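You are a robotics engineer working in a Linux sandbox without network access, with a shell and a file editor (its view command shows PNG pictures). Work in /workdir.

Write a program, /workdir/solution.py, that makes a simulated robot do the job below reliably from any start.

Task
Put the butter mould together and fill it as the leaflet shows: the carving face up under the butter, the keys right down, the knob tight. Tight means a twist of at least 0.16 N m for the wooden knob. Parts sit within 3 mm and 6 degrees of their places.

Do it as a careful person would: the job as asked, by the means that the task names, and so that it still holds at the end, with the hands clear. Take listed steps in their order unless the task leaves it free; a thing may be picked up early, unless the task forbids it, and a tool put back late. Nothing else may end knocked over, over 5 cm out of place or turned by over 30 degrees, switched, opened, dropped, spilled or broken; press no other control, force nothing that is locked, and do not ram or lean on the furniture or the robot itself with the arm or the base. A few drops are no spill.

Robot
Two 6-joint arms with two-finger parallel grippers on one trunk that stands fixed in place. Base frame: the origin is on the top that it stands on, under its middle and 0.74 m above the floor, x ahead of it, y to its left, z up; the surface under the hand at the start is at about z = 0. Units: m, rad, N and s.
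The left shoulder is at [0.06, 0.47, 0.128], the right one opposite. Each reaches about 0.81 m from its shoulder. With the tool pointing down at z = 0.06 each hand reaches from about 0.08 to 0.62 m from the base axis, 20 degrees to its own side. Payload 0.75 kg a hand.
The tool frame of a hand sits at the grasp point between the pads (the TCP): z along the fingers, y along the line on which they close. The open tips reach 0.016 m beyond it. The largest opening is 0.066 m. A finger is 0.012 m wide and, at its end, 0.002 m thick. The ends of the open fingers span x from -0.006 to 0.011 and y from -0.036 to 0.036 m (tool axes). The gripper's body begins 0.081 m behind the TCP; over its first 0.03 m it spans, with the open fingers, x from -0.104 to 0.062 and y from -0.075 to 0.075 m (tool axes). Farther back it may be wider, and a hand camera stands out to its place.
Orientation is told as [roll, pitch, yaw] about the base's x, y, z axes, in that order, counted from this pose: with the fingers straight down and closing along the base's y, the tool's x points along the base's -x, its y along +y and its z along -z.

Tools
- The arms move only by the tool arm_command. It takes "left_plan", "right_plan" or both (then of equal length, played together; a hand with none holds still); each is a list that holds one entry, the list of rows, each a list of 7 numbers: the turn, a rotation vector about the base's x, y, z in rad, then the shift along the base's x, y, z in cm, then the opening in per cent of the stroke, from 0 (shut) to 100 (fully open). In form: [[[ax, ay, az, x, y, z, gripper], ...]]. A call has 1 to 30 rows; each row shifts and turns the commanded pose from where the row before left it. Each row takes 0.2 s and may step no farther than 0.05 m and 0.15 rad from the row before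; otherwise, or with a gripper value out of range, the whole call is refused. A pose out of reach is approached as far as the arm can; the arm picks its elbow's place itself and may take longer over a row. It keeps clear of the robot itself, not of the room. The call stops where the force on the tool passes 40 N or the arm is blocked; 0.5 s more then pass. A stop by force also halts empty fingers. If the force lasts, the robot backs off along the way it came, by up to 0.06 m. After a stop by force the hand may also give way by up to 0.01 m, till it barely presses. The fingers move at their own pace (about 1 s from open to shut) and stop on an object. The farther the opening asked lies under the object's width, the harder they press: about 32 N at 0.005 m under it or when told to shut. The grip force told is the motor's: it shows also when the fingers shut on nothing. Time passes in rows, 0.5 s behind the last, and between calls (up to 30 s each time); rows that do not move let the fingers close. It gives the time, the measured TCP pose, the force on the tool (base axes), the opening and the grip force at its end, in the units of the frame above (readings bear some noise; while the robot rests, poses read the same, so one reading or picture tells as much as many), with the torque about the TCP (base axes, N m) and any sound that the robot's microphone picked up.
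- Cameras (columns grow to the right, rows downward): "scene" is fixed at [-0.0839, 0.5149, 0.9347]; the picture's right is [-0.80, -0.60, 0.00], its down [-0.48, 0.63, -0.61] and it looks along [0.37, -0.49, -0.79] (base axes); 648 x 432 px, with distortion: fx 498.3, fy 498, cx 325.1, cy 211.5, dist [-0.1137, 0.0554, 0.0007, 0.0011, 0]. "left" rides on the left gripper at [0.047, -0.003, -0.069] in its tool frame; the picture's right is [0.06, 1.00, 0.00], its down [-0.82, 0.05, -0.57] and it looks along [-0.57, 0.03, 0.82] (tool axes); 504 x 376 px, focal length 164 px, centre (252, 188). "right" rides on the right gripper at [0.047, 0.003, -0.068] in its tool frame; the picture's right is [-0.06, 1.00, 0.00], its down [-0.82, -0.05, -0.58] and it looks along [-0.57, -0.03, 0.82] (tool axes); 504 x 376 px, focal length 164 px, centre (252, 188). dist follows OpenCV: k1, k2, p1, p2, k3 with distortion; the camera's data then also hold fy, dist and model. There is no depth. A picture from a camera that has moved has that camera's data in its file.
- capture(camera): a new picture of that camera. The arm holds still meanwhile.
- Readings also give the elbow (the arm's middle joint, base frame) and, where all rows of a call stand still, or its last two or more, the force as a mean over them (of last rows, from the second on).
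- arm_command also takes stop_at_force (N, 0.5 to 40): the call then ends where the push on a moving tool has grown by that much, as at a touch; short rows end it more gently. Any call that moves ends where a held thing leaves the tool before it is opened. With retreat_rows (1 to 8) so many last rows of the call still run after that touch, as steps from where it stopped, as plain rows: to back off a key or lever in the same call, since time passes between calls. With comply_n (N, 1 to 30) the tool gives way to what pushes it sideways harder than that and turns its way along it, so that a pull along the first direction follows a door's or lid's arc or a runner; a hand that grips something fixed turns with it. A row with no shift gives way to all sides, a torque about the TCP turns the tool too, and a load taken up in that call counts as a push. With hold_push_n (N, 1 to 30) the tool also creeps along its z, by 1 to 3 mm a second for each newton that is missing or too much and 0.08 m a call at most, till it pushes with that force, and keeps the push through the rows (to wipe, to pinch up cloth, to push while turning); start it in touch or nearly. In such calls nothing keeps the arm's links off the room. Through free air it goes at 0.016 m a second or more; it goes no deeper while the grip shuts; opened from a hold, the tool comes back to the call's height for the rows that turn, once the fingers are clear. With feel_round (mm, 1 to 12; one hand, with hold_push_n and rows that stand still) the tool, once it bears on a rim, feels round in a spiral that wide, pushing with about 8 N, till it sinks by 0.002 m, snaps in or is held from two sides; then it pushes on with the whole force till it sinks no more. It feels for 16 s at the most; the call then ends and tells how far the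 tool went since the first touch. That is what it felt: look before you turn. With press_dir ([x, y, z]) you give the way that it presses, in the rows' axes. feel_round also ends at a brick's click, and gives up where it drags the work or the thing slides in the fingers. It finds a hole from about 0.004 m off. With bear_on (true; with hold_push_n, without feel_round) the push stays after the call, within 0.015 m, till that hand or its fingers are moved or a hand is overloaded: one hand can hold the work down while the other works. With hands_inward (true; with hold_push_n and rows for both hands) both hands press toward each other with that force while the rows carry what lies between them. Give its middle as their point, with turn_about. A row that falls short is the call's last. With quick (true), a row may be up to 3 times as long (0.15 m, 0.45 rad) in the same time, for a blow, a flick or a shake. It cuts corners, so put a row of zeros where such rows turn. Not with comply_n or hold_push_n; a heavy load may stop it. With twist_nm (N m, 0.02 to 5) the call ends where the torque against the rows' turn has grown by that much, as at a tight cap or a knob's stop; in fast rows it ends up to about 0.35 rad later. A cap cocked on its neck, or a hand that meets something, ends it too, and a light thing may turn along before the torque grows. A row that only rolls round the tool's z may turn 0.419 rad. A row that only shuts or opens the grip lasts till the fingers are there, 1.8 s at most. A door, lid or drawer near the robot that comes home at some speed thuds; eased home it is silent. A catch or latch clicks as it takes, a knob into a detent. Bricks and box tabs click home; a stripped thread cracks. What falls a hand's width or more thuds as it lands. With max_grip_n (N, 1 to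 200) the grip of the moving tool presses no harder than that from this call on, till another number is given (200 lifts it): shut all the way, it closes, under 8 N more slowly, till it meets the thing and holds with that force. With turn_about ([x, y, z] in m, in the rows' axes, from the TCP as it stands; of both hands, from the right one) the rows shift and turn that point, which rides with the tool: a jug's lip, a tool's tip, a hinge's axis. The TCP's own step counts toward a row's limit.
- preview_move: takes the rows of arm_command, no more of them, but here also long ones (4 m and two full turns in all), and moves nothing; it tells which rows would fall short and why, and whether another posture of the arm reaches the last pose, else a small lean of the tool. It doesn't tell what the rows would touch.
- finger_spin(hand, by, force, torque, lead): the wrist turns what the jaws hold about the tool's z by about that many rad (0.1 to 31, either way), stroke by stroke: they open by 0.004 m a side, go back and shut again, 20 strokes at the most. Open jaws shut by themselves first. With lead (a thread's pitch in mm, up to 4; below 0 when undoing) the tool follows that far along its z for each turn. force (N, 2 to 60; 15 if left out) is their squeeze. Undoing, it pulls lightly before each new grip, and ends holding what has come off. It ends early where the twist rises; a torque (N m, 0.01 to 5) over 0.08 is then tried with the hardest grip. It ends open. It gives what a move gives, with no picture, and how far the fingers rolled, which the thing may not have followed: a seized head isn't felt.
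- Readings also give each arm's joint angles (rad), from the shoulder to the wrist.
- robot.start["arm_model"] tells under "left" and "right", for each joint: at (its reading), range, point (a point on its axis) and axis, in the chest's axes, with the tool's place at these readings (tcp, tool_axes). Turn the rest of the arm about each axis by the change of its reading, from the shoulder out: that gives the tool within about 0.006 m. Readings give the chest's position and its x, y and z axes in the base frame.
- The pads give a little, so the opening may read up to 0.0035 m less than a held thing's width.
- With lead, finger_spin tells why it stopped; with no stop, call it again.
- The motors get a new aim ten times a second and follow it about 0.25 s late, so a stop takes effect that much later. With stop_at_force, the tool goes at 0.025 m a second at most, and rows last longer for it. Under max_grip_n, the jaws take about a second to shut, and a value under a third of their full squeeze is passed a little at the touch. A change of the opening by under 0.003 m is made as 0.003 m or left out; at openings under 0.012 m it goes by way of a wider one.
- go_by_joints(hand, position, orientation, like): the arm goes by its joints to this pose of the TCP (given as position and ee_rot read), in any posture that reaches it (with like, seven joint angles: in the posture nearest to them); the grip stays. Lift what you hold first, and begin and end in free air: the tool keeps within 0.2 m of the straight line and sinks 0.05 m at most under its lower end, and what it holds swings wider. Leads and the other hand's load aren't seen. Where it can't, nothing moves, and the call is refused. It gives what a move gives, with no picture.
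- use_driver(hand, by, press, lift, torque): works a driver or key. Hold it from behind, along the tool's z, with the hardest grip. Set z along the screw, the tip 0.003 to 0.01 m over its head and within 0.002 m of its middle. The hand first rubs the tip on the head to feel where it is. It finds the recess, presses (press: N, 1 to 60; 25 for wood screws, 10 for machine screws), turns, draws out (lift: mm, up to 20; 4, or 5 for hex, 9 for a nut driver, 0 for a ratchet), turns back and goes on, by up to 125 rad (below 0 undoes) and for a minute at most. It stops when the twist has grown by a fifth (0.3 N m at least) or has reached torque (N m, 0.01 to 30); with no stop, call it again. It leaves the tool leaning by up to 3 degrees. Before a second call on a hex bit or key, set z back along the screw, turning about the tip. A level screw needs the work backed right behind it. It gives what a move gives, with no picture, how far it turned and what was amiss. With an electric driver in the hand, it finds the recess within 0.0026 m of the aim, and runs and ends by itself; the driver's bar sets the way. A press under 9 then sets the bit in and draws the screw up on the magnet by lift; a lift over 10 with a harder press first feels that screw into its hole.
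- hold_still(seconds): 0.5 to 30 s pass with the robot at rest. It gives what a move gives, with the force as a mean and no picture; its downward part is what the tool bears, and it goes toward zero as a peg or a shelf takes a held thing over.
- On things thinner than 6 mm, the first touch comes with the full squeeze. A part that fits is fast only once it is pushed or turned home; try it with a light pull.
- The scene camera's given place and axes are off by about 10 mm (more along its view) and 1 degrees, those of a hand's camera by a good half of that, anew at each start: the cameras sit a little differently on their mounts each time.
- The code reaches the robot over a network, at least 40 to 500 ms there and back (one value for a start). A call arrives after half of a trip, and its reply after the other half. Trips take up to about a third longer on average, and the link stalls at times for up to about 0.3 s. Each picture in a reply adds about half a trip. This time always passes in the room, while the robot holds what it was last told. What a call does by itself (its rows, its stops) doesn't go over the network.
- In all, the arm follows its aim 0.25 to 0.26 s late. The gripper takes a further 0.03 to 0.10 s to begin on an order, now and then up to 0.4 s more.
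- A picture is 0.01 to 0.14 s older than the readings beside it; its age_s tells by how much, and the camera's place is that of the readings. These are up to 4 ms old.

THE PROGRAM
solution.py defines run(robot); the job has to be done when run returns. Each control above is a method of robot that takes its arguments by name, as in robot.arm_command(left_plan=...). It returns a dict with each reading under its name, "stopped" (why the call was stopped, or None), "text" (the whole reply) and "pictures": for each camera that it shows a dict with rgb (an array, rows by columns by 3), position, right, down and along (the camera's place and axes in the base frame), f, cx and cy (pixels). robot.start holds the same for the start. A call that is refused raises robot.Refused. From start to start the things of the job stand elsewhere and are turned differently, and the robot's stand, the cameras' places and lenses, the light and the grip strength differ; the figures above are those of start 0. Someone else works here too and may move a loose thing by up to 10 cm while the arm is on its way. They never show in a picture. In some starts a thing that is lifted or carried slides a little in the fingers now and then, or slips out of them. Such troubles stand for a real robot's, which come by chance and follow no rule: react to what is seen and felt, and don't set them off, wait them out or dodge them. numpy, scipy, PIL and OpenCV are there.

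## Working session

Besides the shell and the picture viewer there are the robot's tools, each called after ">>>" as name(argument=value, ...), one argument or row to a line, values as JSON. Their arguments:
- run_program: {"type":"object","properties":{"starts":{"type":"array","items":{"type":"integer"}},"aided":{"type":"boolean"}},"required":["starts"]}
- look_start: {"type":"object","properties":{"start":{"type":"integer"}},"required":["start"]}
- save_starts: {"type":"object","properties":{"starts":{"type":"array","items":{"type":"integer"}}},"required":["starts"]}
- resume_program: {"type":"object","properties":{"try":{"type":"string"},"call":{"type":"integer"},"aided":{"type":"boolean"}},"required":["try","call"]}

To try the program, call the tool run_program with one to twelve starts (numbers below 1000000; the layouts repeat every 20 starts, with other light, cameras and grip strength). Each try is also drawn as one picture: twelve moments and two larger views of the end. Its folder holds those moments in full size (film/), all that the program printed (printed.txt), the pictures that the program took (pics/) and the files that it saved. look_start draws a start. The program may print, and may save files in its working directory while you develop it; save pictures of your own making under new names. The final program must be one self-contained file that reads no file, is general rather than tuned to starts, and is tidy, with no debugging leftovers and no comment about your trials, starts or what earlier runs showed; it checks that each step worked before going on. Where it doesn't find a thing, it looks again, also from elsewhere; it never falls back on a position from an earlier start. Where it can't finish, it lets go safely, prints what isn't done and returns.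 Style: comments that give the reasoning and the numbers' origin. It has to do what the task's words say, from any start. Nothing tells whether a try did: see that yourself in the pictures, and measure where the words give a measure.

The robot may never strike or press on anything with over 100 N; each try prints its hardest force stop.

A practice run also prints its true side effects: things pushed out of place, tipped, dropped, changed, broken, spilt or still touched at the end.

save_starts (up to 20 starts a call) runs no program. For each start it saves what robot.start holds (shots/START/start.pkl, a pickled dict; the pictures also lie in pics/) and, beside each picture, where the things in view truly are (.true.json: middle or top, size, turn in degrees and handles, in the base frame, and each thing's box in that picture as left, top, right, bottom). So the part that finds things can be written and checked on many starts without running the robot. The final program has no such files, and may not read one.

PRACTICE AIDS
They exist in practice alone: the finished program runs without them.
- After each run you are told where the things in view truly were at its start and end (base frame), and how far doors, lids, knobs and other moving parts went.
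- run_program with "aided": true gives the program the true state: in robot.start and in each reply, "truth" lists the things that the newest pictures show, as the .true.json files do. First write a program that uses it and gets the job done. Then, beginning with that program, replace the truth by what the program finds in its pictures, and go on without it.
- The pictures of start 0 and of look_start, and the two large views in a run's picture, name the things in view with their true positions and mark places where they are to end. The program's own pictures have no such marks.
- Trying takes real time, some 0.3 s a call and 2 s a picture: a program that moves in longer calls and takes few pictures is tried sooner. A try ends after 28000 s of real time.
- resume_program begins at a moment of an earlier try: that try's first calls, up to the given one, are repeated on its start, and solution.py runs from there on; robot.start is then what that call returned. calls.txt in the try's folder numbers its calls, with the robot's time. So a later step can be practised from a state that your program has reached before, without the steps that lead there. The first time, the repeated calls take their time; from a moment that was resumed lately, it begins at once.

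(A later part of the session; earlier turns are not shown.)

```bash
cd /workdir; ls; ls dev; wc -l dev/g_*.py; cat dev/build.py; cat dev/g_geom.py dev/g_hand.py
```

```text
all.txt
dev
old
pics
runs
shots
solution.py
start0
base0.py
build.py
c1.py
c2.py
g_bench.py
g_geom.py
g_hand.py
g_job.py
g_models.py
g_shape.py
g_vision.py
lay.py
lg.py
lib.py
mounts.pkl
sheet.py
show.py
t1.py
t10.py
t11.py
t12.py
t13.py
t14.py
t15.py
t16.py
t17.py
t2.py
t3.py
t4.py
t5.py
t6.py
t7.py
t8.py
t9.py
viewT.pkl
x_dev.py
x_id.py
x_knob.py
x_spin.py
x_survey.py
  353 dev/g_bench.py
  116 dev/g_geom.py
  249 dev/g_hand.py
  523 dev/g_job.py
   64 dev/g_models.py
  156 dev/g_shape.py
  224 dev/g_vision.py
 1685 total
import sys,os,json
parts=['g_geom','g_shape','g_models','g_vision','g_hand','g_bench','g_job']
s=''.join(open(f'/workdir/dev/{p}.py').read() for p in parts if os.path.exists(f'/workdir/dev/{p}.py'))
cfg={}
for a in sys.argv[1:]:
    if '=' in a:
        k,v=a.split('=');cfg[k]=int(v) if v.lstrip('-').isdigit() else v
    else: s+='\n\n'+open(f'/workdir/dev/{a}.py').read()
s=s.replace("CFG = json.load(open('/workdir/dev/cfg.json')) if os.path.exists('/workdir/dev/cfg.json') else {}",f'CFG = {cfg!r}')
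open('/workdir/solution.py','w').write(s);compile(s,'solution.py','exec');print(s.count('\n'),'lines')
import contextlib
import copy
import itertools

import cv2
import numpy as np
from scipy.linalg import block_diag
from scipy.spatial import ConvexHull
from scipy.spatial.transform import Rotation

MM = 1e-3
DEG = np.pi / 180
X, Y, Z = np.eye(3)
DOWN = np.diag([-1.0, 1.0, -1.0])  # the tool's axes when its roll, pitch and yaw read zero


# ---------------------------------------------------------------- poses (4 x 4 matrices)

def rot(vector):
    return cv2.Rodrigues(np.asarray(vector, float))[0]


def rotvec(R):
    return Rotation.from_matrix(R).as_rotvec()


def pose(p=(0, 0, 0), R=None, yaw=0.0):
    T = np.eye(4)
    T[:3, :3] = rot(Z * yaw) if R is None else R
    T[:3, 3] = p
    return T


def inv(T):
    return pose(-T[:3, :3].T @ T[:3, 3], T[:3, :3].T)


def apply(T, points):
    return np.asarray(points) @ T[:3, :3].T + T[:3, 3]


def nudged(T, step):
    """T shifted by step[:3] and turned about its own origin by step[3:], in the outer axes."""
    return pose(T[:3, 3] + step[:3], rot(step[3:]) @ T[:3, :3])


def shifted(T, d):
    return pose(T[:3, 3] + d, T[:3, :3])


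def gap(A, B):
    """The step for which nudged(B, step) is A."""
    return np.r_[A[:3, 3] - B[:3, 3], rotvec(A[:3, :3] @ B[:3, :3].T)]


def yaw_of(T):
    return np.arctan2(T[1, 0], T[0, 0])


def wrap(angle, period=2 * np.pi):
    return (angle + period / 2) % period - period / 2


def unit(v):
    return v / np.linalg.norm(v, axis=-1, keepdims=True)


def norm(v):
    return float(np.linalg.norm(v))


def spread(shift, turn, axes=np.eye(3), pivot=np.zeros(3)):
    """A pose's covariance from standard deviations in mm and degrees: one number, or one for each axis.

    The turns are about a point that lies at pivot from the pose's origin.
    """
    modes = np.kron(np.eye(2), axes)
    modes[:3, 3:] = np.cross(pivot, axes.T).T
    return modes * np.r_[np.ones(3) * shift * MM, np.ones(3) * turn * DEG] ** 2 @ modes.T


class Chain:
    """One arm's kinematics, from the model that the robot gives."""
    USED = [0, 1, 3, 4, 5, 6]  # the third of the seven listed joints has no travel

    def __init__(self, start, side):
        model = start["arm_model"][side]
        chest = np.array([0, 0, start["chest position"][2]])
        self.at = np.array(model["at"])[self.USED]
        self.range = np.array(model["range"])[self.USED]
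        self.point = np.array(model["point"])[self.USED] + chest
        self.axis = unit(np.array(model["axis"])[self.USED])
        axes = Rotation.from_matrix(np.array(model["tool_axes"]).T).as_matrix()
        self.tool = pose(model["tcp"] + chest, axes)

    def forward(self, q):
        """The tool's pose and its Jacobian (rows: shift, then turn)."""
        T, axes, points = np.eye(4), [], []
        for a, c, angle in zip(self.axis, self.point, q - self.at):
            axes.append(T[:3, :3] @ a)
            points.append(apply(T, c))
            R = rot(a * angle)
            T = T @ pose(c - R @ c, R)
        T = T @ self.tool
        return T, np.c_[np.cross(axes, T[:3, 3] - points), axes].T

    def inverse(self, T, q):
        """The joint angles near q that put the tool at T, or None."""
        for _ in range(25):
            now, J = self.forward(q)
            miss = gap(T, now)
            if norm(miss[:3]) < 1e-5 and norm(miss[3:]) < 1e-4:
                return q
            step = np.linalg.solve(J.T @ J + 1e-5 * np.eye(6), J.T @ miss)
            q = q + step * min(1.0, 0.35 / np.abs(step).max())
        return None


# ---------------------------------------------------------------- the arms

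class Trouble(Exception):
    """A step has not worked."""


class Hand:
    """An arm with its gripper and camera. Its methods take true poses, not those that the robot tells.

    The told ones are off by several mm and degrees. Offsets of the six joints, of the arm's base and
    of the camera on its mount explain that to about 0.3 mm; they are learnt from every picture.
    """
    JOINT_DOUBT = np.diag(np.r_[np.array([2, 1, 1, 3, 2.5, 1.5]) * DEG, np.array([12, 12, 5]) * MM] ** 2)

    def __init__(self, robot, side):
        self.robot, self.side = robot, side
        self.sign = 1 if side == "left" else -1
        self.chain = Chain(robot.start, side)
        self.opening, self.load, self.parked = STROKE, None, False
        self._read(robot.start)
        self.aim = self.q
        # The camera's told pose in the tool's frame, and what each picture gave for it.
        self.lens = inv(self.chain.forward(self.q)[0]) @ View(robot.start["pictures"][side]).told
        self.lenses = [self.lens]
        self.forget()

    def forget(self):
        self.errors = np.zeros(15)  # joints, base, mount
        self.doubt = block_diag(self.JOINT_DOUBT, spread(7, 0.8))
        self.leftover = np.zeros(6)  # what the newest picture showed beyond the errors

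    # ------------------------------------------------------------ where the hand is

    def _read(self, reply):
        told = pose(reply[self.side + "_position"],
                    Rotation.from_euler("xyz", reply[self.side + "_ee_rot"]).as_matrix() @ DOWN)
        # The joints' own readings are rounded more coarsely than the pose.
        self.q = self._joints(told, np.array(reply[self.side + "_joint angles"])[Chain.USED])
        self.width = reply[self.side + "_grip_width"]
        self.twist = -float(told[:3, 2] @ reply[self.side + "_wrist_torque"])  # against a clockwise turn

    def _joints(self, told, near):
        q = self.chain.inverse(told, near)
        return near if q is None else q

    def tool(self, q):
        return shifted(self.chain.forward(q + self.errors[:6])[0], self.errors[6:9])

    @property
    def T(self):
        return nudged(self.tool(self.q), self.leftover)

    @property
    def mount(self):
        """The camera's true pose in the tool's frame."""
        return nudged(self.lens, self.errors[9:])

    @property
    def grasp(self):
        """The tool's pose in its load's frame."""
        return inv(self.load.local)

    def solve(self, T, near=None):
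        """The joint readings at which the tool is at T, or None if the arm cannot work there."""
        target = shifted(nudged(T, -self.leftover), -self.errors[6:9])
        if near is None:
            out = target[:3, 3] - 0.2 * target[:3, 2] - self.chain.point[1]
            heading = np.arctan2(out[1], out[0])
            near = np.array([heading * self.chain.axis[0, 2], 0.2, 1.3, 0, 1.5, 0])
            twist = (inv(self.chain.forward(near)[0]) @ target)[:2, 0]
            near[5] = np.arctan2(twist[1], twist[0]) * np.sign(self.chain.axis[5] @ self.chain.tool[:3, 2])
        q = self.chain.inverse(target, near + self.errors[:6])
        if q is None:
            return None
        q = wrap(q - self.errors[:6])
        inside = np.all((q > self.chain.range[:, 0] + 0.03) & (q < self.chain.range[:, 1] - 0.03))
        # With the elbow or the wrist almost straight, small steps need large turns of the joints.
        return q if inside and q[2] > 0.1 and q[4] > 0.1 else None

    def reach(self, T, near=None):
        q = self.solve(T, near)
        if q is None:
            raise Trouble(f"the {self.side} arm cannot reach {T[:3, 3].round(2)}")
        return q

    # ------------------------------------------------------------ moving

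    def _call(self, control, **arguments):
        try:
            return getattr(self.robot, control)(**arguments)
        except self.robot.Refused as refusal:
            raise Trouble(f"the robot refused a call: {refusal}") from refusal

    def _send(self, rows, **options):
        rows = [[*map(float, row), float(100 * self.opening / STROKE)] for row in rows]
        for i in range(0, len(rows), 30):
            reply = self._call("arm_command", **{self.side + "_plan": [rows[i:i + 30]]}, **options)
            self._read(reply)
            if reply["stopped"]:
                self.aim = self.q
                raise Trouble(f"the {self.side} arm was {reply['stopped']}")
        if self.load and self.width < 3 * MM:
            raise Trouble(f"the {self.load.name} has slipped out")

    def _lead(self, q, way):
        """How far the joints' aims must be ahead for them to get to q, moving that way (-1 to 1).

        Weight makes them sag and friction holds them back, the shoulder the more the farther the arm
        reaches out. The numbers (mrad) come from driving each joint to and fro in eight postures.
        """
        reach = -self.chain.forward(q)[1][2, 1]
        sag = np.array([2, -48 * reach, -4.5, 0.5, -3, 2])
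        play = np.array([2, 5 + 27 * reach, 6.5, 3, 5, 2])
        return (sag + play * way) * 1e-3

    def _follow(self, path, rest=3):
        """Leads the joints through path. The rows of rest let the soft arm catch up."""
        rows, last, behind = [], self.chain.forward(self.aim)[0], self.q
        for q in path:
            way = np.clip((q - behind) / 0.004, -1, 1)
            behind = q - 0.004 * way
            self.aim = q + self._lead(q, way)
            T = self.chain.forward(self.aim)[0]
            step = gap(T, last)
            parts = int(max(norm(step[:3]) / 0.048, norm(step[3:]) / 0.145)) + 1
            rows += [np.r_[step[3:], 100 * step[:3]] / parts] * parts
            last = T
        self.parked = False
        self._send(rows + [np.zeros(6)] * rest)

    def sync(self):
        """Gives the arm an aim outright, in free air: rows only add to its aim, which it never tells."""
        aim = self.q + self._lead(self.q, 0)
        T = self.chain.forward(aim)[0]
        turn = Rotation.from_matrix(T[:3, :3] @ DOWN).as_euler("xyz")
        self._read(self._call("go_by_joints", hand=self.side, position=T[:3, 3].tolist(),
                              orientation=turn.tolist(), like=np.insert(aim, 2, 0).tolist()))
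        self.aim = aim

    def _raised(self, q, height):
        """q with the shoulder lifted till gripper and load are that high; this never leaves the reach."""
        low = [*self.fingers(np.eye(4), self.opening, FINGERTIPS), Body(PALM, np.eye(4))]
        low += [Body(self.load.shape, self.load.local)] if self.load else []
        q, points = q.copy(), np.vstack([body.corners for body in low])
        for _ in range(3):
            q[1] += max(height - apply(self.tool(q), points)[:, 2].min(), 0) / self.chain.forward(q)[1][2, 1]
        return q

    def travel(self, T, height, sink=True):
        """Rises to height, swings over joint by joint and sinks to T; the way up from both must be clear."""
        goal = self.reach(T)
        stops = [self.q, self._raised(self.q, height), self._raised(goal, height), goal][:3 + sink]
        path = []
        for leg, (a, b) in enumerate(zip(stops, stops[1:])):
            count = int(max(norm(gap(self.tool(a), self.tool(b))[:3]) / 0.025, np.abs(b - a).max() / 0.11)) + 2
            for share in (1 - np.cos(np.pi * np.arange(1, count + 1) / count)) / 2:
                if norm(b - a) > 1e-3:
                    q = a + share * (b - a)
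                    path.append(self._raised(q, height) if leg == 1 else q)
        self._follow(path)

    def move(self, *poses, pace=0.008):
        """Goes straight from pose to pose, by about pace in each row; it ends within 1 to 2 mm."""
        path, here = [self.q], self.T
        for T in poses:
            step = gap(T, here)
            count = int(max(norm(step[:3]) / pace, norm(step[3:]) * 0.1 / pace)) + 1
            for i in range(count):
                path.append(self.reach(nudged(here, step * (i + 1) / count), path[-1]))
            here = T
        self._follow(path[1:], rest=2)

    def grip(self, opening, **options):
        self.opening = min(opening, STROKE)
        self._send([np.zeros(6)] * 2, **options)

    def take(self, body, force):
        self.grip(0, max_grip_n=force)
        body.ride(self)
        body.local[1, 3] = 0  # the fingers have centred it
        self.load = body

    def hand_off(self, carrier=None):
        """Counts the load as resting on the carrier, or else on the table, and returns it."""
        body, self.load = self.load, None
        body.ride(carrier)
        return body

    # ------------------------------------------------------------ seeing

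    @staticmethod
    def fingers(T, width, shapes=FINGERS):
        return [Body(shape, T @ pose(Y * s * width / 2)) for s, shape in zip((-1, 1), shapes)]

    def capture(self):
        view = View(self._call("capture", camera=self.side)["pictures"][self.side])
        self.lenses.append(inv(self.chain.forward(self.q)[0]) @ view.told)
        self.lens = nudged(self.lens, np.median([gap(T, self.lens) for T in self.lenses], axis=0))
        # The arm creeps on after a move, so the picture's own pose is the newer reading.
        view.q = self.q = self._joints(view.told @ inv(self.lens), self.q)
        view.T, view.width = self.T @ self.mount, self.width
        self.mask(view)
        return view

    def mask(self, view, load=False):
        """Marks where the fingers, and with load also what they hold, hide the room."""
        tool = view.T @ inv(self.mount)
        held = [Body(self.load.shape, tool @ self.load.local)] if load else []
        view.blind = view.covered(self.fingers(tool, view.width) + held)
        view.blind[318:] = True  # the fingers' carriage

    def find_mount(self, views):
        """Finds how the camera sits, from where it sees the open fingers."""
        # The room changes from picture to picture, so the brightest of each pixel leaves only them dark.
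        grey = np.sort([v.rgb.mean(2) for v in views], axis=0)[-2].clip(0, 110)
        view = copy.copy(views[0])
        view.load(np.dstack([grey] * 3))
        view.T, doubt = self.lens, self.doubt[9:, 9:]
        tips = self.fingers(np.eye(4), view.width, FINGERTIPS)
        doubt = best_fit(view, doubt, [view], tips, 24, guesses=scatter(view.T, doubt, 7))[1]
        self.errors[9:], self.doubt[9:, 9:] = gap(view.T, self.lens), doubt + spread(0.4, 0.15)

    def expect(self, view):
        """Puts the view where the errors say it is. Returns how it depends on them, and its covariance."""
        tool, J = self.chain.forward(view.q + self.errors[:6])
        view.T = shifted(tool, self.errors[6:9]) @ self.mount
        J[:3] += np.cross(J[3:].T, tool[:3, :3] @ self.mount[:3, 3]).T
        H = np.c_[J, np.eye(6, 3), np.kron(np.eye(2), tool[:3, :3])]
        return H, H @ self.doubt @ H.T + spread(0.5, 0.15)

    def learn(self, view, doubt):
        """Corrects the errors by the view's fitted pose, which has this covariance (a Kalman step)."""
        seen, mount = view.T, self.mount
        H, expected = self.expect(view)
        gain = self.doubt @ H.T @ np.linalg.inv(expected)
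        self.errors = self.errors + gain @ gap(seen, view.T)
        self.doubt = self.doubt - gain @ (expected - doubt) @ gain.T
        # The errors drift with posture and load, so old pictures must slowly lose their say.
        self.doubt[:9, :9] += self.JOINT_DOUBT * 0.015 ** 2
        if self.load:  # it stays where the camera has seen it
            self.load.local = self.mount @ inv(mount) @ self.load.local
        view.T = seen
        self.trust(view)

    def trust(self, view):
        """Takes the view's fitted pose as the truth for the moves that follow."""
        self.leftover = gap(view.T @ inv(self.mount), self.tool(view.q))
```

```bash
cd /workdir; cat dev/g_bench.py
```

```text
# ---------------------------------------------------------------- where everything is

STANDING = spread([4, 4, 0.01], [0.01, 0.01, 3])  # a thing that stands flat at a known height
LYING = spread([5, 5, 3], [1.5, 1.5, 5])  # a loose thing, which may also rest on a tray's edge
# How far the parts of the mould may be from their seats.
SEATED = spread([0.5, 0.5, 0.2], [1, 0.7, 1])
PLAY = {BUTTER: spread([1.5, 1.5, 0.5], [0.5, 0.5, 2]), PRESSER: spread([0.6, 0.6, 0.5], [0.5, 0.5, 1]),
        KNOB: spread([1, 1, 2], [0.3, 0.3, 0.01])}
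MATCH = 0.5  # right fits have a support of 0.6 to 0.9, wrong ones under 0.4
TRAY_TOP, PLINTH_TOP = 10 * MM, 22 * MM
# From these places a hand sees the plinth (the first two) and all of its own tray: how far ahead of
# the plinth and to the hand's own side of it, how high, and the tool's yaw and lean toward the middle.
OUTLOOKS = [(-0.02, 0.09, 0.21, 0, 20), (0, 0.10, 0.19, -90, 10), (0.025, 0.28, 0.19, -90, 0),
            (-0.065, 0.25, 0.20, 0, 0), (0.055, 0.23, 0.19, 0, 5), (0, 0.19, 0.19, 90, 10),
            (0.065, 0.42, 0.19, 0, 0), (0.025, 0.46, 0.19, -90, 0), (-0.065, 0.44, 0.20, 0, 0)]
MIDDLE = np.array([0.33, 0, 0])  # of the space that both arms reach


def place(x, y, z, yaw=0.0):
    """A pose in the plinth's frame: mm from the middle of its top."""
    return pose(np.array([x, y, z]) * MM + PLINTH_TOP * Z, yaw=yaw)


def accord(views, bodies, hiding):
    """Like support, but where little is to be seen, nothing speaks against the bodies."""
    sure = matches(views, bodies, hiding)
    return float((sure.sum() + 0.7 * 20) / (len(sure) + 20))


class Bench:
    """The things on the table, and the hands whose cameras keep track of them."""

    def __init__(self, robot):
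        self.left, self.right = self.hands = Hand(robot, "left"), Hand(robot, "right")
        self.hand = self.left  # the one at work
        self.bodies, self.lost = [], []  # the things whose places are known, and the others
        self.surveys, self.mapped = 0, False

    def add(self, shape, T, name):
        self.bodies.append(Body(shape, T, name))
        return self.bodies[-1]

    def lose(self, body):
        body.ride(None)
        body.seat = None
        self.bodies.remove(body)
        self.lost.append(body)

    def others(self, *bodies):
        return [b for b in self.bodies if b not in bodies]

    def seated(self, *shapes):
        return [b for b in self.bodies if b.seat is not None and (b.shape in shapes or not shapes)]

    def on_plinth(self, body):
        return inv(self.plinth.T) @ body.T

    # ------------------------------------------------------------ getting about

    @property
    def ceiling(self):
        """How high things swing over the table: 25 mm above all that stands there."""
        tops = [b.corners[:, 2].max() for b in self.bodies if b.carrier not in self.hands]
        return max(tops + [0.085]) + 0.025

    def park(self, hand):
        if not hand.parked:
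            self.hand = hand
            hand.travel(pose([0.26, hand.sign * 0.47, 0.22], DOWN), self.ceiling)
            hand.parked = True

    def use(self, hand):
        """One arm works at a time, while the other waits out of its way."""
        self.park(self.right if hand is self.left else self.left)
        self.hand = hand

    def overlook(self, hand, point, distance, yaw=0.0):
        """Points the open hand down at the point, leaning no more than its reach needs. Tells if it can."""
        axis = np.cross(unit((point - hand.chain.point[0]) * [1, 1, 0]), Z)
        for lean in range(0, 50, 5):
            R = rot(axis * lean * DEG) @ rot(Z * yaw) @ DOWN
            T = pose(point - distance * R[:, 2], R)
            q = hand.solve(T)
            if q is not None and q[2] > 0.7 and self.room(hand, T, STROKE, [self.leaflet, TRUNK]) > 0.01:
                self.use(hand)
                hand.opening = STROKE
                hand.travel(T, self.ceiling, sink=False)
                return True
        return False

    @staticmethod
    def room(hand, T, opening, bodies):
        """How far the gripper at T stays from the table and these bodies."""
        gripper = [*hand.fingers(T, opening), Body(PALM, T)]
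        return min(min(a.corners[:, 2].min(), *[clearance(a, b) for b in bodies]) for a in gripper)

    def glance(self, hand, centre, outlook):
        ahead, aside, height, yaw, lean = outlook
        R = rot(X * -hand.sign * lean * DEG) @ rot(Z * hand.sign * yaw * DEG) @ DOWN
        self.use(hand)
        hand.opening = STROKE
        hand.travel(pose([centre[0] + ahead, centre[1] + hand.sign * aside, height], R), self.ceiling)
        return hand.capture()

    # ------------------------------------------------------------ mapping the table

    def register(self, hand, view, unsure=(), start=None):
        """Finds the view's true pose from the things that it shows, and lets the hand learn from it."""
        known = self.others(*unsure, hand.load)
        expected = hand.expect(view)[1]
        told, sigma = view.T, np.sqrt(np.diag(expected))
        reach = min(3 + 2.5 * view.f * (sigma[3:].max() + sigma[:3].max() / 0.2), 24)
        if start is None:
            guesses = scatter(told, expected, 5 * (reach > 12))
            view.score, doubt = best_fit(view, expected, [view], known, reach, unsure, guesses)
        else:
            doubt = fit([view], known, {view: expected}, 4, unsure, {view: start})[view]
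            view.score = support([view], known, unsure)
        if view.score < MATCH:
            view.T = told
            return False
        hand.learn(view, doubt)
        return True

    def find(self, shape, views, centre, radius, yaws, rests, doubt=LYING):
        """The best match for a shape that runs into no known thing: its support and its pose."""
        best = 0.0, pose(centre)
        for rest in rests:
            for T in likely_poses(shape, views, centre, radius, rest, yaws, 3, self.bodies):
                body = Body(shape, T)
                fit(views, [body], {body: doubt}, 5, self.bodies)
                if all(clearance(body, other) > -4 * MM for other in self.bodies):
                    best = max(best, (support(views, [body], self.bodies), body.T), key=lambda t: t[0])
            if best[0] > 0.7:
                break
        return best

    def locate(self, body, views, centre, radius):
        """Takes a lost part back among the known things if these views show it."""
        views = [v for v in views if v.score >= MATCH]
        if views:
            yaws = [0.0] if body.shape is KNOB else np.arange(-90, 90, 4) * DEG
            rests = [pose(z * Z) for z in (TRAY_TOP, 0, PLINTH_TOP)]
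            body.score, T = self.find(body.shape, views, centre, radius, yaws, rests)
            if body.score >= MATCH:
                body.T = T
                self.lost.remove(body)
                self.bodies.append(body)
        return body in self.bodies

    def spot_plinth(self, hand, view):
        """First fixes, made while the camera may lean 6 degrees more than told; the best comes first.

        Each has its support, the plinth's pose, the view, and the view's pose in the plinth's frame.
        """
        expected = hand.expect(view)[1]
        told, fixes, yaws = view.T, [], np.arange(-15, 16, 3) * DEG
        for roll, pitch in np.ndindex(3, 3):
            view.T = leaning = nudged(told, np.array([0, 0, 0, roll - 1, pitch - 1, 0]) * 4 * DEG)
            body = Body(PLINTH, likely_poses(PLINTH, [view], MIDDLE, 0.2, pose(), yaws, 1)[0])
            view.T = told
            fit([view], [body], {view: expected, body: STANDING * 10 ** 2}, 12, guess={view: leaning})
            seen_from = inv(body.T) @ view.T
            if all(norm(gap(seen_from, other[3])[:3]) > 3 * MM for other in fixes):
                fixes.append((support([view], [body], few=60), body.T, view, seen_from))
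        return sorted(fixes, key=lambda fix: -fix[0])

    def calibrate(self, hand, views, fixes):
        """Lets the hand learn from the fix that suits all views best: one may take a tray for the plinth."""
        before, tries = (hand.errors, hand.doubt), []
        for _, _, first, seen_from in fixes:
            hand.errors, hand.doubt = before[0], before[1].copy()
            self.register(hand, first, start=self.plinth.T @ seen_from)
            for view in views:
                self.register(hand, view)
            tries.append((support(views, self.bodies), hand.errors, hand.doubt))
        hand.errors, hand.doubt = max(tries, key=lambda t: t[0])[1:]

    def survey(self):
        """Finds the plinth roughly, then has each hand look over its half of the table."""
        self.bodies, self.lost = [], []
        aside = [0, 0.03, -0.03][self.surveys % 3] * (X + Y)  # a new survey looks from elsewhere
        self.surveys += 1
        for hand in self.hands:
            hand.forget()
            hand.sync()
            self.park(hand)
        for first, outlook in itertools.product(self.hands, OUTLOOKS[:3]):
            score, T = self.spot_plinth(first, self.glance(first, MIDDLE + aside, outlook))[0][:2]
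            if score > 0.57:
                break
        else:
            raise Trouble("the plinth was not found")
        self.map_table({hand: [self.glance(hand, T[:3, 3] + aside / 2, outlook) for outlook in OUTLOOKS]
                        for hand in sorted(self.hands, key=lambda h: h is not first)})

    def map_table(self, views):
        fixes = {}
        for hand in self.hands:
            hand.find_mount(views[hand])
            for view in views[hand]:
                hand.mask(view)
            fixes[hand] = [fix for view in views[hand][:3] for fix in self.spot_plinth(hand, view)[:2]]
        first_doubt = {hand: hand.doubt.copy() for hand in self.hands}
        best = max(fixes[self.left] + fixes[self.right], key=lambda fix: fix[0])
        self.plinth = self.add(PLINTH, best[1], "plinth")
        for hand in self.hands:
            self.calibrate(hand, views[hand][:5], fixes[hand])
        trays = {}
        for hand, shape in zip(self.hands, (MOULD_TRAY, BUTTER_TRAY)):
            good = [v for v in views[hand][:5] if self.register(hand, v)]
            yaws = yaw_of(self.plinth.T) + np.arange(-10, 11) * DEG
            score, T = self.find(shape, good, apply(self.plinth.T, hand.sign * 0.3 * Y), 0.1, yaws, [pose()], STANDING)
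            if score < 0.4:
                raise Trouble(f"the {hand.side} tray was not found")
            trays[hand] = self.add(shape, T, "tray")
        for hand, shape, spots in ((self.left, SIDE_BOARD, RAILS), (self.right, KEY, HOLDERS)):
            for spot in spots:
                self.add(shape, trays[hand].T @ pose(np.r_[spot, 10] * MM), NAMES[shape])
        self.adjust(views)
        for hand, shapes in zip(self.hands, ((END_BOARD, END_BOARD, BLOCK), (BUTTER, PRESSER, KNOB))):
            for shape in shapes:
                self.lost.append(Body(shape, trays[hand].T, NAMES[shape]))
                self.locate(self.lost[-1], views[hand], trays[hand].T[:3, 3], 0.26)
            # The same pictures serve again, so what they have taught must not count twice.
            hand.doubt = first_doubt[hand]
        good = self.adjust(views)
        if len(good) < len(OUTLOOKS) * 1.5:
            raise Trouble("the pictures of the table do not agree")
        for body in self.bodies:
            body.score = support(good, [body], self.others(body))
        self.leaflet = Body(LEAFLET, self.plinth.T @ pose(0.2 * X), "leaflet")
        fit(good, [self.leaflet], {self.leaflet: spread([10, 20, 0.01], [0.01, 0.01, 2])}, 16, self.bodies)
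        self.mapped = True

    def adjust(self, views):
        """Fits all views and things together, and returns the views that match."""
        good = [view for hand in self.hands for view in views[hand] if self.register(hand, view)]
        free = {**{v: spread(1, 0.3) for v in good}, **{b: STANDING for b in self.others(self.plinth)}}
        fit(good, self.bodies, free, 4)
        return good

    def search(self, body):
        """Looks for a lost part: round the place where it last was, then all over the table."""
        last = body.T[:3, 3] * [1, 1, 0]
        hands = sorted((h for h in self.hands if not h.load), key=lambda h: norm(last - h.chain.point[0]))
        views = [self.look(hands[0]) for yaw in (0, -90, 90) if self.overlook(hands[0], last, 0.18, yaw * DEG)]
        if self.locate(body, views, last, 0.13):
            return
        for hand in hands:
            views = [self.glance(hand, self.plinth.T[:3, 3], outlook) for outlook in OUTLOOKS]
            for view in views:
                self.register(hand, view)
            if self.locate(body, views, apply(self.plinth.T, hand.sign * 0.27 * Y), 0.3):
                return
        raise Trouble(f"the {body.name} was not found")

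    # ------------------------------------------------------------ keeping track

    def look(self, hand, unsure=()):
        """Takes a picture and updates the poses of the hand and its load; the unsure bodies may have moved."""
        view = hand.capture()
        if hand.load:
            self.check_hold(hand, view)
            hand.mask(view, load=True)
        self.register(hand, view, unsure)
        return view

    def check_hold(self, hand, view):
        """Finds how the load lies in the fingers. It can pivot between them, and slide along them."""
        load, others = hand.load, self.seated()
        held, tips = load.T, apply(hand.T, TIP)
        axes, pivot = held[:3, :3], tips - held[:3, 3]
        usual, before = load.score, support([view], [load], others)
        doubt = spread(*(([0.4, 0.7, 0.01], [0.01, 0.01, 0.7]) if load.grounded else ([0.4, 0.7, 0.7], [2, 0.7, 0.7])),
                       axes, pivot)
        load.score = best_fit(load, doubt, [view], [load], 6, others)[0]
        if load.score < usual - 0.12 and not load.grounded:
            guesses = [shifted(held, axes @ [0, y, z] * MM) for y in (-5, 0, 5) for z in (4, 0, -4, -8, -12, -16)]
            guesses += [pose(tips, rot(axes[:, 0] * a * DEG)) @ pose(-tips) @ held for a in range(-36, 37, 9)]
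            load.T = held
            doubt = spread([0.5, 6, 8], [10, 1, 1], axes, pivot)
            load.score = best_fit(load, doubt, [view], [load], 8, others, guesses,
                                  lambda *scene: support(*scene) * (load.depth(tips[None])[0] > -2 * MM))[0]
        # What the picture does not show would wander if every fit were taken.
        if load.score < before + 0.015:
            load.T, load.score = held, before

    def check_loose(self, hand, body, doubt):
        """Looks at a part that lies loose, and gives it up for lost if it is not as it was."""
        view, others = self.look(hand, [body]), self.others(body)
        usual, body.score = body.score, best_fit(body, doubt, [view], [body], 6, others)[0]
        if body.score < min(0.65 * usual, 0.55):
            self.lose(body)
            raise Trouble(f"the {body.name} is not where it was")

    def watch(self, hand):
        """A look at the mould. Its parts have some play, and a push may have slid all of it."""
        parts = self.seated()
        view = self.look(hand, parts)
        mould = [self.plinth, *(b for b in parts if b.shape in (END_BOARD, SIDE_BOARD))]
        rest = self.others(*mould, hand.load)
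        before, score = self.plinth.T, accord([view], mould, rest)
        if score < MATCH:
            doubt = STANDING * 2 ** 2
            if best_fit(self.plinth, doubt, [view], mould, 8, rest, scatter(before, doubt, 12))[0] < score + 0.1:
                self.plinth.T = before
        last = {b: b.T for b in parts}
        for body in parts:
            body.local = body.seat
        free = {view: spread(0.7, 0.2), self.plinth: spread([1, 1, 0.01], [0.01, 0.01, 0.3]),
                **{b: PLAY.get(b.shape, SEATED) for b in parts}}
        fit([view], self.others(hand.load), free, 4, guess=last)
        hand.trust(view)
        self.plinth.score = accord([view], mould, rest)
        if self.plinth.score < 0.35:
            raise Trouble("the mould is not as it was")
        return view

    def inspect(self, hand):
        """Looks at the mould from above, with its length across the picture."""
        if not self.overlook(hand, (self.plinth.T @ place(-5, 0, 80))[:3, 3], 0.06):
            raise Trouble("the mould is out of reach")
        return self.watch(hand)

    def confirm(self, views, body):
        """Checks that a part is in its seat: if it looks doubtful, whether another pose suits better."""
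        others, home = self.others(body), self.plinth.T @ body.seat
        body.score = accord(views, [body], others)
        if body.score > 0.65:
            return
        probe, mould = Body(body.shape, body.T), [b for b in self.seated() if b is not body]
        overlap = {b: min(clearance(body, b), 0) - 2 * MM for b in others}

        def evidence(*_):
            """Counts for the whole mould, since the part hides some of it. A third of all points match by chance."""
            if any(clearance(probe, b) < overlap[b] for b in others):
                return -np.inf
            return (matches(views, [probe, *mould], self.others(body, *mould)) - 0.5).sum()

        seated, count = evidence(), len(matches(views, [body], others))
        doubt = spread([4, 4, 6], [12, 4, 4], home[:3, :3], home[:3, :3] @ body.shape.centre)
        guesses = [shifted(T, 8 * MM * Z) for T in scatter(home, doubt, 16)]
        gain = best_fit(probe, doubt, views, [probe], 6, others, guesses, evidence)[0] - seated
        off = gap(probe.T @ pose(body.shape.centre), home @ pose(body.shape.centre))
        if gain > 0.1 * count + 6 and (norm(off[:3]) > 3 * MM or norm(off[3:]) > 6 * DEG):
            body.T, body.seat, body.score = probe.T, None, support(views, [probe], others)
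            raise Trouble(f"the {body.name} is not in its seat")
        if body.score < 0.4:
            self.lose(body)
            raise Trouble(f"the {body.name} is not to be seen in the mould")
```

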